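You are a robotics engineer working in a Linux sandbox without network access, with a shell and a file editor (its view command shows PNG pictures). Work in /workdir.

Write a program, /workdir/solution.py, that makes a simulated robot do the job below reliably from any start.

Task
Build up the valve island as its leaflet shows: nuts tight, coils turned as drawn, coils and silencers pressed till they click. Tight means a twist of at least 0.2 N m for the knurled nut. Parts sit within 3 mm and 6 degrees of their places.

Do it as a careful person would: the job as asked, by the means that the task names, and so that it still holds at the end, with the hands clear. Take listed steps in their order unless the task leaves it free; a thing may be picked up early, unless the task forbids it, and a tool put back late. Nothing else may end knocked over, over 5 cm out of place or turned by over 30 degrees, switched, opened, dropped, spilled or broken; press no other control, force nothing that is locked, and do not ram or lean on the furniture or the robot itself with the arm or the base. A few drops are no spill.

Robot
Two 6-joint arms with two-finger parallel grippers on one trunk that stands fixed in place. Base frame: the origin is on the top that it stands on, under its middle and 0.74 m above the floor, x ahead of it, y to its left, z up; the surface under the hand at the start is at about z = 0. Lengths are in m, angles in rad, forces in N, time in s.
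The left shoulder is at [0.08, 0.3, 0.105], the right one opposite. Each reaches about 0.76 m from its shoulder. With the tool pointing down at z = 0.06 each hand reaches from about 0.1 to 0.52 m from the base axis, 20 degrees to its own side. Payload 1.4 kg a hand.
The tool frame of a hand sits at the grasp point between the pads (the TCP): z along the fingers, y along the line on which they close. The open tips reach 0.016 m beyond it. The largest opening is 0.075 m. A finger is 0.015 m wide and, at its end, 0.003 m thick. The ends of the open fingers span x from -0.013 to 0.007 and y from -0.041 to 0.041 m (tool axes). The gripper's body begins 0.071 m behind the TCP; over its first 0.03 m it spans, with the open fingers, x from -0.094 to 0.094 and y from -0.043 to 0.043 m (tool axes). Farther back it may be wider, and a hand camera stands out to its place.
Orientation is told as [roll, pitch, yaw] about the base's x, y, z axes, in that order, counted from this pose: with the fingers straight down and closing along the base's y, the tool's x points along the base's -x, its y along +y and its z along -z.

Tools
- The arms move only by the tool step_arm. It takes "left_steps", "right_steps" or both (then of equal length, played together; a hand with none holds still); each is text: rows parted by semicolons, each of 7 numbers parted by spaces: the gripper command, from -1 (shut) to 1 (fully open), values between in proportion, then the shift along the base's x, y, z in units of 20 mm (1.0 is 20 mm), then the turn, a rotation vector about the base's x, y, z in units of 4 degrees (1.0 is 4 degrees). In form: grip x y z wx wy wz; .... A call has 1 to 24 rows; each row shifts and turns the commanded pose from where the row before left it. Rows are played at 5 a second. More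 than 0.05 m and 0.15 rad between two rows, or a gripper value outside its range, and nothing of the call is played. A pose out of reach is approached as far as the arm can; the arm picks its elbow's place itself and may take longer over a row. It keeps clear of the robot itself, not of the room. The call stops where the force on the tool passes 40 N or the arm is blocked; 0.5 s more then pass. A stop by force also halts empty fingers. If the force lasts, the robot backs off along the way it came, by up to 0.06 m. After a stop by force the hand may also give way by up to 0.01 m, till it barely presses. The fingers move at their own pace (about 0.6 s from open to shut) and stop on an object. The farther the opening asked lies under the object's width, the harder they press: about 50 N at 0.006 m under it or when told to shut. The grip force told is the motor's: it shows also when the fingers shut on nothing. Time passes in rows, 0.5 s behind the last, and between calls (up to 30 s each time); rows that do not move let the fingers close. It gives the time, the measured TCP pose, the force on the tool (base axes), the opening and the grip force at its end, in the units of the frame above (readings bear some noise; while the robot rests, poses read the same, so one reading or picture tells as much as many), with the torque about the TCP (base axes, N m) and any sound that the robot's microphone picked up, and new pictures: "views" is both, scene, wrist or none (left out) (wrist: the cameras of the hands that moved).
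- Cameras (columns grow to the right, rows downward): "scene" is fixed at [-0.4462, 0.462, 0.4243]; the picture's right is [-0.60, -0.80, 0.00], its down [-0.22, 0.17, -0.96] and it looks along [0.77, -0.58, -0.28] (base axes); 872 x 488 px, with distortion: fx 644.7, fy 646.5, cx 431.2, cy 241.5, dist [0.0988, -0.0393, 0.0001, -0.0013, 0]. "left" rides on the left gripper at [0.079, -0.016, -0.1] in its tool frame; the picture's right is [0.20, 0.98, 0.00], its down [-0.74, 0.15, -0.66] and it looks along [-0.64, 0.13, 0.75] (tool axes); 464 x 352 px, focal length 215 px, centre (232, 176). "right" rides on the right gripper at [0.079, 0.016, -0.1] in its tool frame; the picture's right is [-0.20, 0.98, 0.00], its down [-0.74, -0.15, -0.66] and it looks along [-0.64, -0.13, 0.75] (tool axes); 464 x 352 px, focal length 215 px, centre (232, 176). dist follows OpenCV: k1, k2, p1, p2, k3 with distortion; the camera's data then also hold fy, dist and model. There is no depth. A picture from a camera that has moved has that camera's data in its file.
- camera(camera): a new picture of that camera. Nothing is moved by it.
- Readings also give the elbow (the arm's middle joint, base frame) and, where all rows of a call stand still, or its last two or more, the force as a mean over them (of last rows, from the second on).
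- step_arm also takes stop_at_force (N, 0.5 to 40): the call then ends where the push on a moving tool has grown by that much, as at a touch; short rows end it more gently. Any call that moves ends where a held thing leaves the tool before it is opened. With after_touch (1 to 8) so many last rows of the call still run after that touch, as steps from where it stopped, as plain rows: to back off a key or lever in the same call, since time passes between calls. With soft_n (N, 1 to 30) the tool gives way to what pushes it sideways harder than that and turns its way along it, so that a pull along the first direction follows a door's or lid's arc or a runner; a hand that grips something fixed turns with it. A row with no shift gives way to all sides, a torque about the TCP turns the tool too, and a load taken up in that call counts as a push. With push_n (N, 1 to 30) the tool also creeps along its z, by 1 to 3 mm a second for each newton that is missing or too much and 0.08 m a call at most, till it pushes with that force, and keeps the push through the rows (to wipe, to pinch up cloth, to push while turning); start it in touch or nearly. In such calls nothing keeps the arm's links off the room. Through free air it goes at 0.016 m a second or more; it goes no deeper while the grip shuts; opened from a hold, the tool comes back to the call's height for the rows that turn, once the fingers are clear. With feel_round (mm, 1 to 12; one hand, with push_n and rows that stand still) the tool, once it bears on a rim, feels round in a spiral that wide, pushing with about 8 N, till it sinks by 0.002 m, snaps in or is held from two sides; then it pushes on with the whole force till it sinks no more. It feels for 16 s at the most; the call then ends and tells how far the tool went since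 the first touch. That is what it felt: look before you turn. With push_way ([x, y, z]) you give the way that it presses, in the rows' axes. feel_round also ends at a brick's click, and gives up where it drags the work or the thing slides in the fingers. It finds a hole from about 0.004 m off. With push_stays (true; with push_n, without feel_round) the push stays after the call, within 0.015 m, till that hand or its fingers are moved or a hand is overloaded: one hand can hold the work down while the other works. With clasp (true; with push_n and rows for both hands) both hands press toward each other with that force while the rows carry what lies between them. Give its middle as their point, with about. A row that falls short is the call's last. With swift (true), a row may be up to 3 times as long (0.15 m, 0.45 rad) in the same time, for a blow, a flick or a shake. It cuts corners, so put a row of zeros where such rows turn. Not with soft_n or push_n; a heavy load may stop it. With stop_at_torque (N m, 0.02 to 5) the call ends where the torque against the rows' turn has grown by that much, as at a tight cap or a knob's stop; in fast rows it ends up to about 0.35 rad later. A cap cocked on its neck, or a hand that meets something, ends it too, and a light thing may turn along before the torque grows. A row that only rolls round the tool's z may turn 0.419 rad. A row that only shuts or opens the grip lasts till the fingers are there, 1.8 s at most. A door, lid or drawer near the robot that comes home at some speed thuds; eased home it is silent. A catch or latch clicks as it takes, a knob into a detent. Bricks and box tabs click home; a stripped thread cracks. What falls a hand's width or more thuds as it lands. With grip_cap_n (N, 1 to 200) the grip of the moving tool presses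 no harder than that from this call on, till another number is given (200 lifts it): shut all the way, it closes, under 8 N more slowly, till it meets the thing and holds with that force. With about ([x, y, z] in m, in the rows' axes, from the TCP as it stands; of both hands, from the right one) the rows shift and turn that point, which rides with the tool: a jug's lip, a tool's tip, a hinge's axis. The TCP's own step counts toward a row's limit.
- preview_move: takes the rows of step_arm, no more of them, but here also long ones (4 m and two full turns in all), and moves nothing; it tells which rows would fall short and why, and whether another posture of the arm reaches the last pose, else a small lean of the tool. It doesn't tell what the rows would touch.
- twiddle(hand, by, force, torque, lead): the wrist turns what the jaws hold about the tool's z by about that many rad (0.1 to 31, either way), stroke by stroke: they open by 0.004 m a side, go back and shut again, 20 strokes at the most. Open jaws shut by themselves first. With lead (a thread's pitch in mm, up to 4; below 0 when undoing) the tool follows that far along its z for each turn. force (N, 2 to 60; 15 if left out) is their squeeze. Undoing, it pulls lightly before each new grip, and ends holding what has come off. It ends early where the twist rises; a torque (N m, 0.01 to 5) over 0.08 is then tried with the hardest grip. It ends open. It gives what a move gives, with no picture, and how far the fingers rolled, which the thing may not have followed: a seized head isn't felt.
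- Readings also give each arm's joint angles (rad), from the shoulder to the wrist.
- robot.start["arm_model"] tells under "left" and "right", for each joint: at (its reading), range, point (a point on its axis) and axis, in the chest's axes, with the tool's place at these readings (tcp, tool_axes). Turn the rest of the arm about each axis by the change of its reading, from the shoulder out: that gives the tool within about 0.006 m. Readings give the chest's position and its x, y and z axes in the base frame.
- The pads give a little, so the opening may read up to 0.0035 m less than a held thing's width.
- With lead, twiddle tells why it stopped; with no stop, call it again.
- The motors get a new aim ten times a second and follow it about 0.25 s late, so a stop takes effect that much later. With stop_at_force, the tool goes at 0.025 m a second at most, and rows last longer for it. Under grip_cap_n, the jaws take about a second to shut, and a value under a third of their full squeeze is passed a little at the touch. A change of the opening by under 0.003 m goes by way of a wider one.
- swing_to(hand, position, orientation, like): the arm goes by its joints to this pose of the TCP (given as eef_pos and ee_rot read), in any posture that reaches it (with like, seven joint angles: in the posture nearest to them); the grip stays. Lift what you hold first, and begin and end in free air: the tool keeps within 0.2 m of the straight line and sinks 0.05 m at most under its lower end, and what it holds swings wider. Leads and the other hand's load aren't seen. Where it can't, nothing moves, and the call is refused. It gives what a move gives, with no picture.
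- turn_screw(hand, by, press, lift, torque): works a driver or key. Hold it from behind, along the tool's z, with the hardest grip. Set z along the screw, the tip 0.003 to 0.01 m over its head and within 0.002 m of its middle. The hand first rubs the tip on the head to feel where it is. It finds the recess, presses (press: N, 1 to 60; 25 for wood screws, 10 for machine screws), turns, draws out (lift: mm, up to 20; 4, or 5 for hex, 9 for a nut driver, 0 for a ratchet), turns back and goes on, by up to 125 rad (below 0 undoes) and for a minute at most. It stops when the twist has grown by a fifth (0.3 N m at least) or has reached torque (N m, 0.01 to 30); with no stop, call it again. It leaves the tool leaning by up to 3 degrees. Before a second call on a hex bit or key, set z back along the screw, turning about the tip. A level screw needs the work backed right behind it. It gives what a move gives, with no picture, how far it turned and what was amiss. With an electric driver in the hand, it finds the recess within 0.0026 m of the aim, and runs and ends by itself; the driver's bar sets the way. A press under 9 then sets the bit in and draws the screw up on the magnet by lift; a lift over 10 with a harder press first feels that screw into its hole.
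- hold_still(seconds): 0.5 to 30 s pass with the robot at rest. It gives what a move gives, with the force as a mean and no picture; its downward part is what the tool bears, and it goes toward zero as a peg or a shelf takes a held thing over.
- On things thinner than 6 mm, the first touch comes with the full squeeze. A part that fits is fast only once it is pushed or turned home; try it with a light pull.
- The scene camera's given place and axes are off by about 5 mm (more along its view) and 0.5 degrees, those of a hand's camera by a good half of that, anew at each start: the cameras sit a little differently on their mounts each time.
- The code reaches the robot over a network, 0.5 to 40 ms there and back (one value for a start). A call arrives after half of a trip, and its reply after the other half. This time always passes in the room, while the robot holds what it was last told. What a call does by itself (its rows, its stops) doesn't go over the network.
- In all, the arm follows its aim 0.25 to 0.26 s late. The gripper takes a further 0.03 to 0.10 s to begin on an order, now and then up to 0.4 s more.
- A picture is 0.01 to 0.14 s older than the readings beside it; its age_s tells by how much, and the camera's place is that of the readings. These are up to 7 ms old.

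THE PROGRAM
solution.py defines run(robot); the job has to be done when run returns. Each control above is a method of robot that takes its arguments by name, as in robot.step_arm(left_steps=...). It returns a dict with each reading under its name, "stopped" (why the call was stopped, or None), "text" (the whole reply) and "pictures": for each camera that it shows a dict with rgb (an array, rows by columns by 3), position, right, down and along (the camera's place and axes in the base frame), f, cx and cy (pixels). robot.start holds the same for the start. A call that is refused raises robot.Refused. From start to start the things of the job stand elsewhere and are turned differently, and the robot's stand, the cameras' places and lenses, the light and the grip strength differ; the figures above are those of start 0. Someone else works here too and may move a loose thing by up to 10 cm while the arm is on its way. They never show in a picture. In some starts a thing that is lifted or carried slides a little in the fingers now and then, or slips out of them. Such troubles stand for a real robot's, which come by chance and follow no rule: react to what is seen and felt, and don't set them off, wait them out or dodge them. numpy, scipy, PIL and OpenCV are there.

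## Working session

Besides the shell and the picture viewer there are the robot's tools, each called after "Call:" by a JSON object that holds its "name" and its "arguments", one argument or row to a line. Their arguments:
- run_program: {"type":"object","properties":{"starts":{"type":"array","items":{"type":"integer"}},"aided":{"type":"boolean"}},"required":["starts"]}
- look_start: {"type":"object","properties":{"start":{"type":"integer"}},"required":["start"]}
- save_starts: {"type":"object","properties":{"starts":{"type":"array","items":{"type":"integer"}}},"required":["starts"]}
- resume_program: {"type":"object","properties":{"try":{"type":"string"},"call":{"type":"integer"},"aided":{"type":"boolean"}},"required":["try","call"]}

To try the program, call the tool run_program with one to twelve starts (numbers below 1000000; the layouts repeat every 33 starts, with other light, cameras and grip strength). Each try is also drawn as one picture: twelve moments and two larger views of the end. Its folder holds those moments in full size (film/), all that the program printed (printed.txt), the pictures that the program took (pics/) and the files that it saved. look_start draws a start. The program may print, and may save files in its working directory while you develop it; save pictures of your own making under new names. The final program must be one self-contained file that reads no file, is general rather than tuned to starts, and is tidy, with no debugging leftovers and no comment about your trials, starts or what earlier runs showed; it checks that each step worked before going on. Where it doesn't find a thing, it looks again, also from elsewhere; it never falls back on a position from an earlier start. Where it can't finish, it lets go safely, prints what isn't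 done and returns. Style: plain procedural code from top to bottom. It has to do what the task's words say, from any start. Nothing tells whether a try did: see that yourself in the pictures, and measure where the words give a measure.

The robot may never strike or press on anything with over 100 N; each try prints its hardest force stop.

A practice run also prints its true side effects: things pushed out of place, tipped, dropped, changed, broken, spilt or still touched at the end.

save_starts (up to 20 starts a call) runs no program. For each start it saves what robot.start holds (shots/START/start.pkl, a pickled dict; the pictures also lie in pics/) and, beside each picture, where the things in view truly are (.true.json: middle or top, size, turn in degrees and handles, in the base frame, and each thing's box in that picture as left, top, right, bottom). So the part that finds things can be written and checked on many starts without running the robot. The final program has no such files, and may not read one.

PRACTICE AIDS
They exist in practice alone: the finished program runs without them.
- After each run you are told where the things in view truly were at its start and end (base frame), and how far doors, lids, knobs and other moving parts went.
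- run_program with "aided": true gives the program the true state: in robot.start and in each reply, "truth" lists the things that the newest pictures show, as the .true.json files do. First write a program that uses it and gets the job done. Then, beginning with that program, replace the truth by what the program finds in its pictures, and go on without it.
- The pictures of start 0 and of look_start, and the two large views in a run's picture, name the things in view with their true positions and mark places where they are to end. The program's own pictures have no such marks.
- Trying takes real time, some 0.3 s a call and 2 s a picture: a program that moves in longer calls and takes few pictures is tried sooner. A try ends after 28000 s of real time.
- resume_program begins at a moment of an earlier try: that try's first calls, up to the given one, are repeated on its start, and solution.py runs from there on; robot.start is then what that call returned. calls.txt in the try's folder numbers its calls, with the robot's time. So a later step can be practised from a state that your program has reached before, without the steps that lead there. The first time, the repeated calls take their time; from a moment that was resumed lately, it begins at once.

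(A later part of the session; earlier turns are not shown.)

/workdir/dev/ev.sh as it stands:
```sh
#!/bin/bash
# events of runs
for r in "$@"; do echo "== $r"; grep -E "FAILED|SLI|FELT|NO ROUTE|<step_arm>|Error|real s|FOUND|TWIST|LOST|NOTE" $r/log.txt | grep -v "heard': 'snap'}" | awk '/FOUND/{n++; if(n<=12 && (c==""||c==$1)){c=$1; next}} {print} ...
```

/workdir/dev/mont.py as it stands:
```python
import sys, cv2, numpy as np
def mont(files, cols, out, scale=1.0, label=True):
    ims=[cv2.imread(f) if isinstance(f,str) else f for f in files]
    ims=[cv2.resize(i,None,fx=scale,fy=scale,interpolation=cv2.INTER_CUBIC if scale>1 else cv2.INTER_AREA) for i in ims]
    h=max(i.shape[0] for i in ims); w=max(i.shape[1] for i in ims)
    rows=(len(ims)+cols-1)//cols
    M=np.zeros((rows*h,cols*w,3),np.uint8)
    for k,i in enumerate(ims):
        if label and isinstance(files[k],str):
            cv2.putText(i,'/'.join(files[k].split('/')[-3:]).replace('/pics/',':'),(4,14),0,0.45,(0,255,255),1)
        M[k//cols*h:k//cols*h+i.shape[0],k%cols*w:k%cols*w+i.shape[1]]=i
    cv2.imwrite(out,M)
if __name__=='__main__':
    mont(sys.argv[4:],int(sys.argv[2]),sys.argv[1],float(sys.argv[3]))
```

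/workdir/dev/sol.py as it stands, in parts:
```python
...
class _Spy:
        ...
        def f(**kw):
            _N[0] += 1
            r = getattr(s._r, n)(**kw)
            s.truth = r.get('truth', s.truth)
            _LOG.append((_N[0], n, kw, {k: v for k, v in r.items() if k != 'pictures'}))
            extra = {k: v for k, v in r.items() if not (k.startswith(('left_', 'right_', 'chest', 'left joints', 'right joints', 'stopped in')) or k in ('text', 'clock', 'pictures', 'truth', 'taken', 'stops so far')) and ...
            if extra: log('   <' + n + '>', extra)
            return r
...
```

```bash
cd /workdir; N=40 dev/ev.sh runs/014_start*
```

```text
== runs/014_start0
[283]   PICK FAILED
[287] FOUND grey nut [ 227.88 -420.38    8.13] tilt 0.03126 6.027 0.9231
[298]   PICK FAILED
[302] FOUND grey nut [ 227.78 -417.76    7.02] tilt 0.05871 5.982 0.9342
[384]    <step_arm> {'stopped': 'stopped in row 16 (right hand): the torque grew by the amount asked; the commanded pose is now the measured one'}
[388]   TWIST [-0.23 -0.07  0.6 ] [2.4 3.6 2.2] 0.025
[405]   PICK FAILED
[409] FOUND grey nut [  51.27 -138.28    8.23] tilt 0.04021 5.094 0.8831
[487]    <step_arm> {'stopped': 'stopped in row 15 (right hand): the torque grew by the amount asked; the commanded pose is now the measured one'}
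[491]   TWIST [ 0.   -0.15  0.47] [-2.   0.3 -0.8] 0.025
[583]    <step_arm> {'stopped': 'stopped in row 15 (right hand): the torque grew by the amount asked; the commanded pose is now the measured one'}
[587]   TWIST [-0.1  -0.14  0.45] [0.9 2.6 0.4] 0.025
[702]   SLID
[711] real s 654 cpu 71.76
== runs/014_start1
[313]    <step_arm> {'stopped': 'stopped in row 15 (left hand): the torque grew by the amount asked; the commanded pose is now the measured one'}
[317]   TWIST [ 0.05 -0.07  0.35] [-2.2  0.7 -1.9] 0.0246
[413]    <step_arm> {'stopped': 'stopped in row 17 (left hand): the torque grew by the amount asked; the commanded pose is now the measured one'}
[417]   TWIST [-0.1  -0.1   0.41] [-0.3  1.2 -0.2] 0.0249
[468]   SLID
[528]   TWIST [0.03 0.   0.2 ] [0.  0.4 1. ] 0.0249
[532]    <step_arm> {'stopped': 'stopped in row 4 (left hand): the torque grew by the amount asked; the commanded pose is now the measured one'}
[536]   TWIST [0.21 0.03 0.19] [-1.2 -0.4  0.3] 0.0249
[540]    <step_arm> {'stopped': 'stopped in row 3 (left hand): the torque grew by the amount asked; the commanded pose is now the measured one'}
[544]   TWIST [0.28 0.   0.28] [-1.8  1.5  0.4] 0.0249
[553]    <step_arm> {'stopped': 'stopped in row 4 (left hand): the torque grew by the amount asked; the commanded pose is now the measured one'}
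[557]   TWIST [-0.21 -0.1   0.27] [-1.7  2.2  2.9] 0.0249
[561]    <step_arm> {'stopped': 'stopped in row 4 (left hand): the torque grew by the amount asked; the commanded pose is now the measured one'}
[565]   TWIST [0.05 0.01 0.37] [-0.6  1.7  0.5] 0.0249
[750]   SLID
[755]    <step_arm> {'stopped': "stopped in row 8 (left hand): the force on the tool changed by as much as was asked; the commanded pose now lies on the row's line, as fa
[756]    <step_arm> {'the left tool went since the first touch': [-0.0007, -0.0009, -0.0001]}
[756]   FELT [ 2.6 -0.4 10.   0.2  2.8 -0.9] 
[757]    <step_arm> {'stopped': "stopped in row 4 (left hand): the force on the tool changed by as much as was asked; the commanded pose now lies on the row's line, as fa
[766]    <step_arm> {'stopped': "stopped in row 8 (left hand): the force on the tool changed by as much as was asked; the commanded pose now lies on the row's line, as fa
[767]    <step_arm> {'the left tool went since the first touch': [-0.0008, -0.0001, 0.0]}
[767]   FELT [ 2.8 -1.7  7.1  0.9  2.   0.1] 
[768]    <step_arm> {'stopped': "stopped in row 4 (left hand): the force on the tool changed by as much as was asked; the commanded pose now lies on the row's line, as fa
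[787] real s 707 cpu 74.72
== runs/014_start2
[211]   PICK FAILED
[215] FOUND grey nut [193.72 161.68   7.95] tilt 0.01992 4.026 0.8594
[259]   PICK FAILED
[263] FOUND grey nut [194.63 162.12   7.82] tilt 0.01436 2.012 0.8209
[311]   SLID
[380]    <step_arm> {'stopped': 'stopped in row 3 (left hand): the torque grew by the amount asked; the commanded pose is now the measured one'}
[384]   TWIST [-0.37 -0.12  0.3 ] [-3.2  2.4 -0.2] 0.0248
[388]    <step_arm> {'stopped': 'stopped in row 3 (left hand): the torque grew by the amount asked; the commanded pose is now the measured one'}
[392]   TWIST [-0.07 -0.03  0.34] [1.8 1.  5.5] 0.0248
[418]   PICK FAILED
[423] FOUND grey nut [290.09  -2.49   7.49] tilt 0.03008 3.541 0.8158
[444]   PICK FAILED
[450] FOUND grey nut [289.39  -4.81   7.44] tilt 0.02102 2.902 0.7826
[470]   PICK FAILED
[475] FOUND grey nut [287.07  -1.03   6.58] tilt 0.05291 2.928 0.7821
[499]   SLID
[567]    <step_arm> {'stopped': 'stopped in row 3 (left hand): the torque grew by the amount asked; the commanded pose is now the measured one'}
[571]   TWIST [ 0.1  -0.05  0.23] [-1.1 -0.2  0.6] 0.0248
[575]    <step_arm> {'stopped': 'stopped in row 3 (left hand): the torque grew by the amount asked; the commanded pose is now the measured one'}
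[579]   TWIST [-0.13 -0.06  0.4 ] [-1.8  2.1  1. ] 0.0248
[606]   PICK FAILED
[610] FOUND grey nut [192.61 235.28   7.39] tilt 0.04876 5.803 0.9028
[727]    <step_arm> {'stopped': 'stopped in row 19 (left hand): the torque grew by the amount asked; the commanded pose is now the measured one'}
[731]   TWIST [-0.12  0.01  0.26] [-0.2  1.6 -0.4] 0.025
[735]    <step_arm> {'stopped': 'stopped in row 3 (left hand): the torque grew by the amount asked; the commanded pose is now the measured one'}
[739]   TWIST [-0.25 -0.03  0.43] [1.7 2.6 3.1] 0.0248
[865]   SLID
[875]    <step_arm> {'stopped': "stopped in row 8 (left hand): the force on the tool changed by as much as was asked; the commanded pose now lies on the row's line, as fa
[876]    <step_arm> {'the left tool went since the first touch': [-0.0003, -0.0007, 0.0]}
[876]   FELT [ 1.  -0.9  6.9  0.7  2.2 -0.9] 
[877]    <step_arm> {'stopped': "stopped in row 4 (left hand): the force on the tool changed by as much as was asked; the commanded pose now lies on the row's line, as fa
[882]    <step_arm> {'stopped': 'stopped in row 3 (left hand): the held thing left the tool; the commanded pose is now the measured one'}
[885]   SLIPPED [291.94 190.13  98.68]
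[886]   PUT FAILED
[890] FOUND yellow silencer [293.79 108.5    8.35] tilt 94.87 3.982 0.8077
[922]   PICK FAILED
[950]   PICK FAILED
[981]   SLID
[996] real s 773.1 cpu 80.75
== runs/014_start3
[242] FOUND grey nut [369.24 -22.49   7.63] tilt 0.0387 1.926 0.7625
[254]   PICK FAILED
[260] FOUND grey nut [372.38 -22.21   7.03] tilt 0.03752 4.314 0.831
[273]   PICK FAILED
[279] FOUND grey nut [369.36 -24.62   7.67] tilt 0.09094 5.675 0.8961
[291]   PICK FAILED
[298] FOUND grey nut [371.92 -21.56   6.83] tilt 0.07342 2.674 0.8267
[379]    <step_arm> {'stopped': 'stopped in row 18 (left hand): the torque grew by the amount asked; the commanded pose is now the measured one'}
[383]   TWIST [-0.02 -0.05  0.41] [-0.2  1.5 -0.3] 0.025
[403]   PICK FAILED
[409] FOUND grey nut [ 212.84 -201.46    7.02] tilt 0.04813 5.284 0.9242
[425]   PICK FAILED
[431] FOUND grey nut [ 207.29 -202.66    7.56] tilt 0.05159 4.642 0.8649
[537]    <step_arm> {'stopped': 'stopped in row 15 (left hand): the torque grew by the amount asked; the commanded pose is now the measured one'}
[541]   TWIST [ 0.06 -0.05  0.35] [ 2.1 -0.9  0.2] 0.025
[562]   PICK FAILED
[566] FOUND grey nut [ 213.41 -202.51    7.4 ] tilt 0.02587 4.258 0.8611
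[650]    <step_arm> {'stopped': 'stopped in row 15 (left hand): the torque grew by the amount asked; the commanded pose is now the measured one'}
[654]   TWIST [0.05 0.   0.38] [-1.9  1.  -1. ] 0.025
[800]    <step_arm> {'stopped': "stopped in row 8 (left hand): the force on the tool changed by as much as was asked; the commanded pose now lies on the row's line, as fa
[801]    <step_arm> {'the left tool went since the first touch': [-0.0009, 0.0, -0.0001]}
[801]   FELT [ 0.7 -0.6  5.7  1.4  2.3 -1.2] 
[815]    <step_arm> {'stopped': "stopped in row 8 (left hand): the force on the tool changed by as much as was asked; the commanded pose now lies on the row's line, as fa
[816]    <step_arm> {'the left tool went since the first touch': [-0.0007, 0.0001, -0.0002]}
[816]   FELT [ 2.5 -2.   5.7  0.7  1.9 -0.9] 
[828]    <step_arm> {'stopped': "stopped in row 8 (left hand): the force on the tool changed by as much as was asked; the commanded pose now lies on the row's line, as fa
[829]    <step_arm> {'the left tool went since the first touch': [-0.0008, 0.0, -0.0002]}
[829]   FELT [ 2.5 -3.3  5.7  1.   1.9 -0.9] 
[833]   PUT FAILED
[857]   SLID
[861]   SLID
[866]    <step_arm> {'stopped': "stopped in row 8 (left hand): the force on the tool changed by as much as was asked; the commanded pose now lies on the row's line, as fa
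[875]    <step_arm> {'stopped': "stopped in row 8 (left hand): the force on the tool changed by as much as was asked; the commanded pose now lies on the row's line, as fa
[876]    <step_arm> {'the left tool went since the first touch': [-0.0006, 0.0001, 0.0]}
[876]   FELT [-0.2 -2.2  3.6  1.   1.1 -1.1] 
[888]    <step_arm> {'stopped': "stopped in row 8 (left hand): the force on the tool changed by as much as was asked; the commanded pose now lies on the row's line, as fa
[889]    <step_arm> {'the left tool went since the first touch': [-0.0005, 0.0001, -0.0001]}
[889]   FELT [ 0.5 -2.3  4.   1.   1.  -0.8] 
[893]   PUT FAILED
[932] real s 845.5 cpu 99.62
== runs/014_start7
[106]   PICK FAILED
[110] FOUND blue valve [ -1.67 475.09  27.65] tilt 0.2452 5.635 0.8248
[123]    <step_arm> {'stopped': 'stopped in row 24 (left hand): the held thing left the tool; the commanded pose is now the measured one', 'heard': 'thud'}
[123]   SLIPPED [199.09 392.52 125.16]
[124]   PUT FAILED
[128] FOUND blue valve [162.96 479.    14.17] tilt 89.81 5.413 0.9728
[138]    <step_arm> {'stopped': "stopped in row 4 (left hand): the force on the tool changed by as much as was asked; the commanded pose now lies on the row's line, as fa
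[140]   PICK FAILED
[157]   PICK FAILED
[162] FOUND blue valve [158.98 478.4   14.67] tilt 90.05 5.499 0.9457
[173]    <step_arm> {'stopped': "stopped in row 4 (left hand): the force on the tool changed by as much as was asked; the commanded pose now lies on the row's line, as fa
[175]   PICK FAILED
[195]   PICK FAILED
[199] FOUND blue valve [158.05 477.88  13.4 ] tilt 90.35 9.127 0.9309
[212]    <step_arm> {'stopped': "stopped in row 4 (left hand): the force on the tool changed by as much as was asked; the commanded pose now lies on the row's line, as fa
[214]   PICK FAILED
[260]   PICK FAILED
[301]   PICK FAILED
[302] real s 244.5 cpu 41.52
== runs/014_start9
[256]   PICK FAILED
[260] FOUND grey nut [ 230.41 -242.95    7.18] tilt 0.05116 4.279 0.8289
[314]   PICK FAILED
[318] FOUND grey nut [ 234.28 -240.55    7.59] tilt 0.03212 4.151 0.8889
[372]   PICK FAILED
[376] FOUND grey nut [ 232.79 -240.96    7.48] tilt 0.007551 4.404 0.9333
[500]    <step_arm> {'stopped': 'stopped in row 15 (left hand): the torque grew by the amount asked; the commanded pose is now the measured one'}
[504]   TWIST [ 0.07 -0.01  0.31] [-0.9  2.1 -0.8] 0.025
[508]    <step_arm> {'stopped': 'stopped in row 3 (left hand): the torque grew by the amount asked; the commanded pose is now the measured one'}
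[512]   TWIST [ 0.1  -0.05  0.34] [-0.6  2.4 -0.2] 0.0248
[544]   PICK FAILED
[548] FOUND grey nut [ 377.88 -109.79    7.45] tilt 0.01002 3.565 0.8442
[638]    <step_arm> {'stopped': 'stopped in row 14 (right hand): the torque grew by the amount asked; the commanded pose is now the measured one'}
[642]   TWIST [-0.05 -0.11  0.37] [-1.7 -3.3  0.3] 0.0248
[675]   PICK FAILED
[680] FOUND grey nut [  64.76 -166.54    7.27] tilt 0.04474 4.667 0.8472
[803]   PICK FAILED
[975]    <step_arm> {'right hand out of reach, approached as far as the arm can': "row 3 (row 3: the arm would meet the robot's body; short by 0.007 m and 0.0 rad)"}
[977]   PICK FAILED
[1104]   PICK FAILED
[1111] FOUND grey nut [  63.11 -168.3     7.76] tilt 0.05652 5.351 0.9079
[1273]   PICK FAILED
[1384]   PICK FAILED
[1512]   PICK FAILED
[1518] FOUND grey nut [  63.31 -168.22    7.31] tilt 0.03649 2 0.8
[1745]   PICK FAILED
[1749] FOUND grey nut [  64.43 -167.82    6.89] tilt 0.0334 4.618 0.9167
[1962]   PICK FAILED
[2344]   PICK FAILED
[2563]   PICK FAILED
[2628]   PICK FAILED
[2801]   PICK FAILED
[2806] FOUND grey nut [  64.33 -167.08    6.61] tilt 0.08803 3.031 0.8806
[3000]   PICK FAILED
[3002] real s 921.1 cpu 91.32
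```

View /workdir/runs/014_start0/film.png

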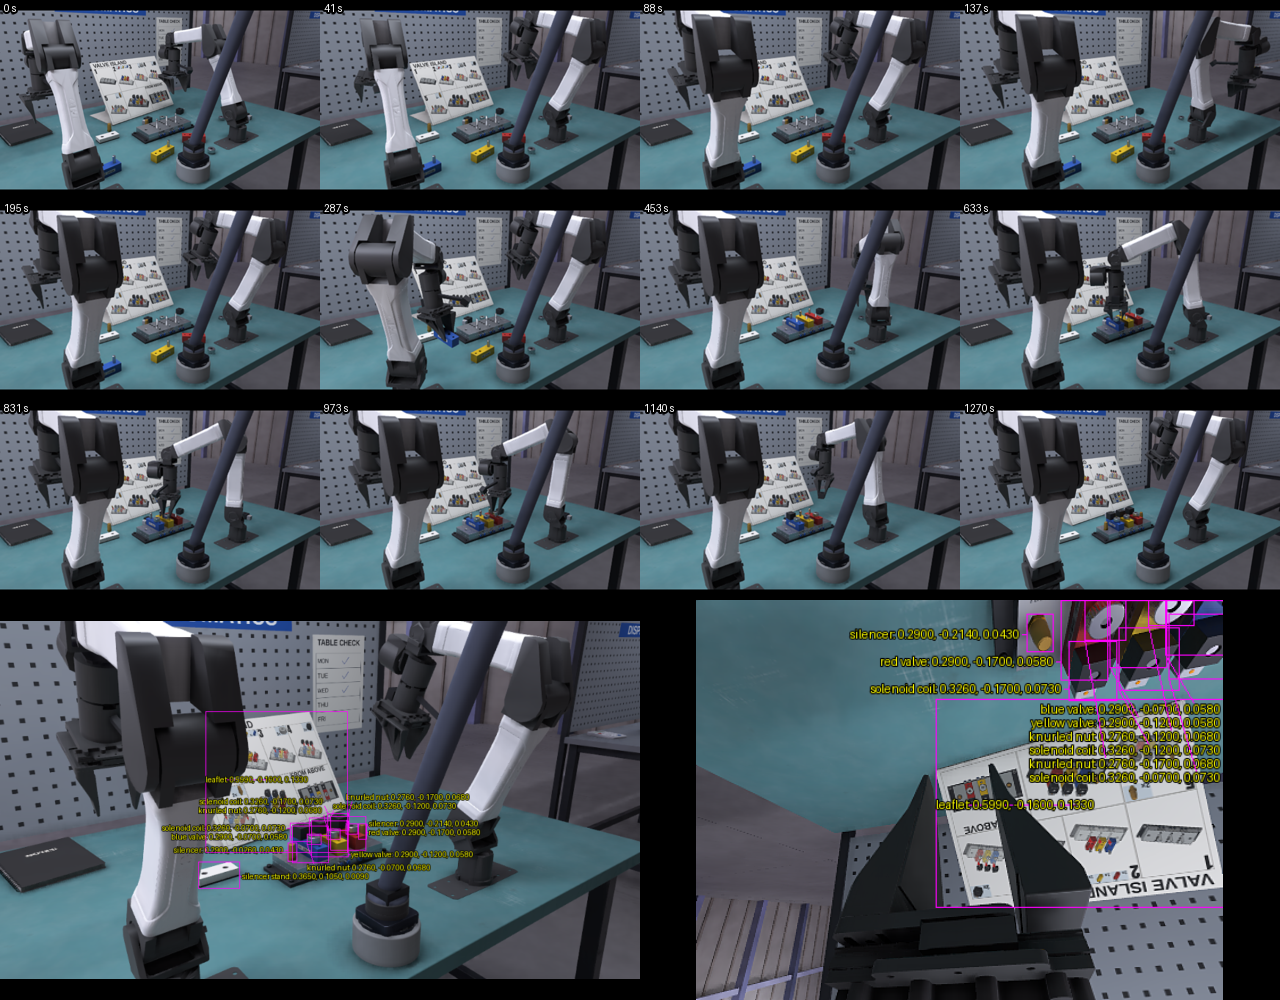

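```bash
cd /workdir && grep -E "^\[(78[0-9]|79[0-9]|80[0-9]|81[0-7])\]" runs/014_start3/log.txt | grep -v "play.*{}" | cut -c1-180 | head -48; cd runs/014_start3; python3 - <<'E'
import cv2,glob,sys
sys.path.insert(0,'/workdir/dev')
from mont import mont
fs=[f for f in sorted(glob.glob('v0*.jpg')) if 778<int(f[1:5])<830]
fs=fs[:8]+fs[-2:]+sorted(glob.glob('v09*.jpg'))[-5:];print(fs)
mont([cv2.imread(f)[90:420,330:690] for f in fs],5,'/tmp/m.png',1.0)
E
```

```text
[780] play left 6 {'stop_at_force': 25} lag [ 0.4 -1.7  1.1  0.1  0.   0.2] F [ 0.4 -0.5  0.7] T [-0.01  0.04  0.  ] w 0.0336 0
[781]   again silencer [ 1.4  0.6 -0.7 -0.  -0.1 -0. ] sure 0.7736 like 0.9211 seen 1
[782] play left 4 {'stop_at_force': 25} lag [ 0.4 -0.   1.1  0.2  0.2  0.1] F [-0.8  0.7  0.9] T [-0.04  0.03  0.  ] w 0.0336 0.1
[783]   again silencer [ 2.1  0.8 -1.7  0.1 -0.1 -0. ] sure 0.7373 like 0.9439 seen 1
[784] play left 1 {'stop_at_force': 25} lag [-0.2  0.4 -0.6 -0.2 -0.1  0.1] F [ 2.4 -1.   0. ] T [ 0.02  0.02 -0.01] w 0.0336 0.1
[785]   again silencer [ 0.5  0.1 -0.5  0.  -0.1 -0. ] sure 0.7661 like 0.9599 seen 1
[786] play left 1 {'grip_cap_n': 200} lag [-0.1  0.8 -1.  -0.2 -0.1  0.1] F [1.4 0.  1.7] T [-0.03 -0.02  0.02] w 0.0174 56.8
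[790]   held [-0.1  0.8  0.4 -0.4 -0.1  0. ] 0.7727 51
[793]   held [ 0.  -0.1 -0.1 -0.5  0.3 -0. ] 0.7059 48
[793]   island [ 0.9  1.4  1.8  0.3 -0.5 -0.4] 0.6716 546
[793]   error [ 1.   1.9  1.1  1.2 -0.8 -0. ]
[795]   held [-0.1  0.1 -0.  -0.3  0.   0. ] 0.7794 53
[795]   island [-0.3  1.2  1.8  0.2 -0.5 -0.2] 0.6822 541
[795]   error [-0.5 -0.9 -0.4  0.3 -0.2 -0. ]
[797]   held [ 0.   0.   0.1 -0.3 -1.   0. ] 0.7463 50
[797]   island [ 0.1  1.3  2.1  0.5 -0.5 -0.1] 0.7249 585
[797]   error [-1.7  1.7  2.2  0.4  1.2 -0. ]
[799]   held [-0.   0.  -0.   0.8  0.6 -0. ] 0.7424 49
[799]   island [ 0.8  1.4  1.7  0.4 -0.4 -0.4] 0.7161 575
[799]   error [ 0.2 -0.3 -0.  -0.7  0.  -0. ]
[800]    <step_arm> {'stopped': "stopped in row 8 (left hand): the force on the tool changed by as much as was asked; the commanded pose now lies on the row's line, as far along as
[800] play left 8 {'stop_at_force': 14} lag [-0.8  0.5  6.6 -0.1  0.6 -0.1] F [-0.8  0.4  1.7] T [ 0.07  0.03 -0.01] w 0.0174 57
[800]   lowered 7.314 
[801]    <step_arm> {'the left tool went since the first touch': [-0.0009, 0.0, -0.0001]}
[801] play left 4 {'push_n': 12, 'push_way': [0, 0, -1], 'feel_round': 3} lag [ 1.7 -1.1 -1.   1.4  1.7 -1.2] F [ 0.4 -1.3  8.9] T [ 0.13 -0.02  0.03] w 0.0174 57.5
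[801]   FELT [ 0.7 -0.6  5.7  1.4  2.3 -1.2] 
[802] play left 4 {'stop_at_force': 14} lag [-0.6  0.2  4.9  0.1 -0.1  0.7] F [-4.6 -0.1 21.2] T [ 0.06  0.03 -0.01] w 0.0174 56.9
[803] play left 6 {'push_n': 18, 'push_way': [0, 0, -1]} lag [-0.8  0.3  5.  -0.  -0.1  0.7] F [-2.8 -0.3 18. ] T [ 0.06  0.02 -0.01] w 0.0174 57.1
[803]   pushed 5.071  [-2.8 -0.3 18. ]
[808]   held [-0.  -0.1 -0.  -0.5  0.3 -0. ] 0.7206 49
[808]   island [-0.8  1.   1.7  0.3 -0.4 -0.1] 0.6804 545
[808]   error [-0.8  2.   1.9  1.  -0.7 -0. ]
[810]   held [-0.   0.1  0.1  0.1 -1.   0. ] 0.7231 47
[810]   island [ 0.8  1.4  1.9  0.3 -0.4 -0.1] 0.6468 531
[810]   error [ 0.1  1.8  1.   0.3  1.1 -0. ]
[812]   held [ 0.1 -0.1 -0.1  0.3  0.8 -0. ] 0.7612 51
[812]   island [-0.2  1.2  1.9  0.2 -0.4 -0.3] 0.725 580
[812]   error [-0.6  0.4 -0.3 -0.4 -0.  -0. ]
[814]   held [ 0.  -0.  -0.   0.   0.3 -0. ] 0.7941 54
[814]   island [-0.4  1.1  1.7  0.4 -0.5 -0.2] 0.7152 570
[814]   error [-0.3 -0.4 -0.1 -0.3 -0.4 -0. ]
[815]    <step_arm> {'stopped': "stopped in row 8 (left hand): the force on the tool changed by as much as was asked; the commanded pose now lies on the row's line, as far along as
[815] play left 8 {'stop_at_force': 14} lag [ 1.  -1.4  6.4  0.1  0.   0. ] F [-1.  -1.2  2. ] T [ 0.06  0.03 -0.01] w 0.0174 57.3
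[815]   lowered 6.965 
[816]    <step_arm> {'the left tool went since the first touch': [-0.0007, 0.0001, -0.0002]}
[816] play left 4 {'push_n': 12, 'push_way': [0, 0, -1], 'feel_round': 3} lag [ 1.7 -0.5 -0.7  0.6  1.9 -1. ] F [-0.6 -2.3  9.9] T [ 0.09 -0.03  0.04] w 0.0174 56.6
[816]   FELT [ 2.5 -2.   5.7  0.7  1.9 -0.9] 
[817] play left 4 {'stop_at_force': 14} lag [-0.1 -0.2  4.8  0.3  0.2  0.8] F [-1.7 -0.9 22.6] T [0.11 0.06 0.04] w 0.0174 56.7
['v0779_again.jpg', 'v0781_again.jpg', 'v0783_again.jpg', 'v0785_again.jpg', 'v0793_island.jpg', 'v0795_island.jpg', 'v0797_island.jpg', 'v0799_island.jpg', 'v0825_island.jpg', 'v0827_island.jpg', 'v0921_island.jpg', 'v0923_island.jpg', 'v0925_island.jpg', 'v0931_island.jpg', 'v0931_seat.jpg']
```

View /tmp/m.png

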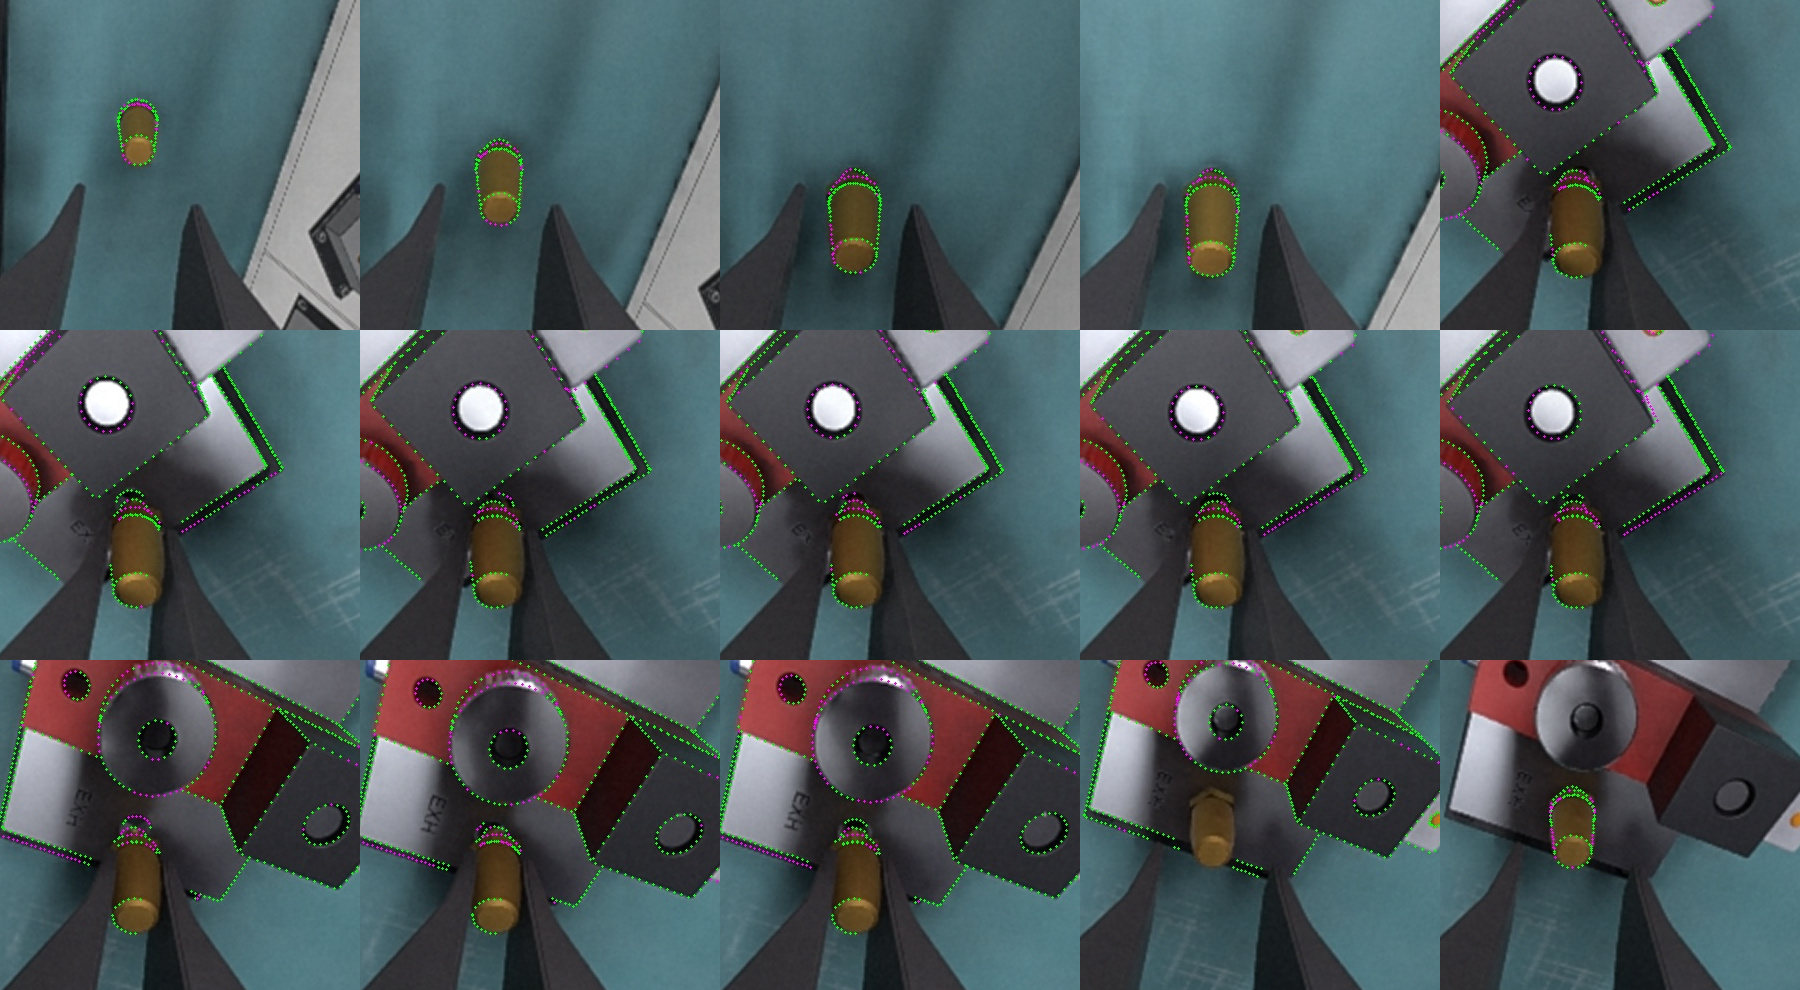

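```bash
cd /workdir && ls -la . src dev runs && wc -l src/*.py
```

```text
.:
total 116
drwxr-xr-x  8 agent agent  4096 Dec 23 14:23 .
drwxr-xr-x 22 root  root   4096 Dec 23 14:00 ..
drwxr-xr-x  2 agent agent  4096 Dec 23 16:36 dev
drwxr-xr-x  2 agent agent  4096 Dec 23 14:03 pics
drwxr-xr-x 30 agent agent  4096 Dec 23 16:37 runs
drwxr-xr-x 22 agent agent  4096 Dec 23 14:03 shots
-rw-r--r--  1 agent agent 81048 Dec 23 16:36 solution.py
drwxr-xr-x  2 agent agent  4096 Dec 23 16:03 src
drwxr-xr-x  3 agent agent  4096 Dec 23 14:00 start0

dev:
total 480
drwxr-xr-x 2 agent agent   4096 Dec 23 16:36 .
drwxr-xr-x 8 agent agent   4096 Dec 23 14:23 ..
-rw-r--r-- 1 agent agent    490 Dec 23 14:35 build.py
-rw-r--r-- 1 agent agent   3947 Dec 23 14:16 c1.py
-rw-r--r-- 1 agent agent   2118 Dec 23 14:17 c2.py
-rw-r--r-- 1 agent agent   1217 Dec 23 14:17 c3.py
-rw-r--r-- 1 agent agent    713 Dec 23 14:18 c4.py
-rw-r--r-- 1 agent agent   4047 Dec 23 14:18 c5.py
-rw-r--r-- 1 agent agent    863 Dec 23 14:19 c6.py
-rw-r--r-- 1 agent agent   1200 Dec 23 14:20 c7.py
-rw-r--r-- 1 agent agent   8950 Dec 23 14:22 c8.pkl
-rw-r--r-- 1 agent agent   4213 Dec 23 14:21 c8.py
-rw-r--r-- 1 agent agent   2698 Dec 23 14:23 c9.py
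-rw-r--r-- 1 agent agent   2959 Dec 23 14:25 c9b.py
-rw-r--r-- 1 agent agent   2231 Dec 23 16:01 devhooks.py
-rw-r--r-- 1 agent agent   2425 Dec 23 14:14 dv.py
-rw-r--r-- 1 agent agent   5031 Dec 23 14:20 edge.py
-rwxr-xr-x 1 agent agent    288 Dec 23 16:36 ev.sh
-rw-r--r-- 1 agent agent   1456 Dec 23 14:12 exp2.py
-rw-r--r-- 1 agent agent    651 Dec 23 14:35 exp3.py
-rw-r--r-- 1 agent agent   2537 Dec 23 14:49 exp4.py
-rw-r--r-- 1 agent agent   2576 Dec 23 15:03 exp5.py
-rw-r--r-- 1 agent agent    682 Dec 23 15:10 exp6.py
-rw-r--r-- 1 agent agent    392 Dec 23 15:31 exp7.py
-rw-r--r-- 1 agent agent   1376 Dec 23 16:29 exp8.py
-rw-r--r-- 1 agent agent   4813 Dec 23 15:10 expbase.py
-rw-r--r-- 1 agent agent   1166 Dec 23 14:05 head0.py
-rw-r--r-- 1 agent agent   2256 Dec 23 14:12 kin.py
-rw-r--r-- 1 agent agent    793 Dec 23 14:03 mont.py
-rw-r--r-- 1 agent agent   1088 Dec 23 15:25 off.py
-rw-r--r-- 1 agent agent  81048 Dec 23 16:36 sol.py
-rw-r--r-- 1 agent agent 201332 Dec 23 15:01 t1.pkl
-rw-r--r-- 1 agent agent    534 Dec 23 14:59 t1.py
-rw-r--r-- 1 agent agent    893 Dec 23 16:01 t10.py
-rw-r--r-- 1 agent agent   1328 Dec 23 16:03 t11.py
-rw-r--r-- 1 agent agent   1855 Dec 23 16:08 t12.py
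-rw-r--r-- 1 agent agent    813 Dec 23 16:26 t13.py
-rw-r--r-- 1 agent agent    883 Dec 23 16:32 t14.py
-rw-r--r-- 1 agent agent   1193 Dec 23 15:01 t2.py
-rw-r--r-- 1 agent agent   1369 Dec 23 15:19 t3.py
-rw-r--r-- 1 agent agent   1070 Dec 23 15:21 t4.py
-rw-r--r-- 1 agent agent   1027 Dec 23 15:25 t5.py
-rw-r--r-- 1 agent agent   1118 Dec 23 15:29 t6.py
-rw-r--r-- 1 agent agent    745 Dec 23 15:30 t7.py
-rw-r--r-- 1 agent agent   1855 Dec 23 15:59 t8.py
-rw-r--r-- 1 agent agent   1268 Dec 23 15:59 t9.py
-rw-r--r-- 1 agent agent   1184 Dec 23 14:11 t_kin.py

runs:
total 120
drwxr-xr-x 30 agent agent 4096 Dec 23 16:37 .
drwxr-xr-x  8 agent agent 4096 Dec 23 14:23 ..
drwxr-xr-x  3 agent agent 4096 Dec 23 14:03 002_start6
drwxr-xr-x  4 agent agent 4096 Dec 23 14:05 003_start1
drwxr-xr-x  4 agent agent 4096 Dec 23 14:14 004_start0
drwxr-xr-x  4 agent agent 4096 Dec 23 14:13 004_start1
drwxr-xr-x  4 agent agent 4096 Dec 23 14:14 004_start14
drwxr-xr-x  4 agent agent 4096 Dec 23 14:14 004_start9
drwxr-xr-x  4 agent agent 4096 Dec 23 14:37 005_start9
drwxr-xr-x  4 agent agent 4096 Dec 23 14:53 006_start1
drwxr-xr-x  4 agent agent 4096 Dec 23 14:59 007_start9
drwxr-xr-x  4 agent agent 4096 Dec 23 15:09 008_start9
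drwxr-xr-x  4 agent agent 4096 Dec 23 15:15 009_start9
drwxr-xr-x  4 agent agent 4096 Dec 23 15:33 010_start0
drwxr-xr-x  4 agent agent 4096 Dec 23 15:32 010_start6
drwxr-xr-x  4 agent agent 4096 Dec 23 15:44 011_start13
drwxr-xr-x  4 agent agent 4096 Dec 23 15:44 011_start16
drwxr-xr-x  4 agent agent 4096 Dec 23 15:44 011_start6
drwxr-xr-x  4 agent agent 4096 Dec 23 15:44 011_start7
drwxr-xr-x  4 agent agent 4096 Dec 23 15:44 011_start8
drwxr-xr-x  4 agent agent 4096 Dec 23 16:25 012_start0
drwxr-xr-x  4 agent agent 4096 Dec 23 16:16 012_start7
drwxr-xr-x  4 agent agent 4096 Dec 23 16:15 012_start9
drwxr-xr-x  4 agent agent 4096 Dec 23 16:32 013_start9
drwxr-xr-x  4 agent agent 4096 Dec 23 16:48 014_start0
drwxr-xr-x  4 agent agent 4096 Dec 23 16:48 014_start1
drwxr-xr-x  4 agent agent 4096 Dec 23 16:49 014_start2
drwxr-xr-x  4 agent agent 4096 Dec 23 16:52 014_start3
drwxr-xr-x  4 agent agent 4096 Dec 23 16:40 014_start7
drwxr-xr-x  4 agent agent 4096 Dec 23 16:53 014_start9

src:
total 104
drwxr-xr-x 2 agent agent  4096 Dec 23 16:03 .
drwxr-xr-x 8 agent agent  4096 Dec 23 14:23 ..
-rw-r--r-- 1 agent agent  3610 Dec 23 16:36 10_geometry.py
-rw-r--r-- 1 agent agent  4612 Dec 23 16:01 20_shapes.py
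-rw-r--r-- 1 agent agent  6928 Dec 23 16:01 30_fit.py
-rw-r--r-- 1 agent agent  8584 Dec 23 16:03 40_calib.py
-rw-r--r-- 1 agent agent 11431 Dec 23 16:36 50_motion.py
-rw-r--r-- 1 agent agent  7338 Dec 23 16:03 60_look.py
-rw-r--r-- 1 agent agent  8523 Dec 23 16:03 65_find.py
-rw-r--r-- 1 agent agent  8624 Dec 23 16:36 70_plan.py
-rw-r--r-- 1 agent agent 15264 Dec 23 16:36 80_handle.py
-rw-r--r-- 1 agent agent  3902 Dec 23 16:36 90_run.py
  114 src/10_geometry.py
  104 src/20_shapes.py
  151 src/30_fit.py
  165 src/40_calib.py
  246 src/50_motion.py
  157 src/60_look.py
  154 src/65_find.py
  168 src/70_plan.py
  317 src/80_handle.py
   82 src/90_run.py
 1658 total
```

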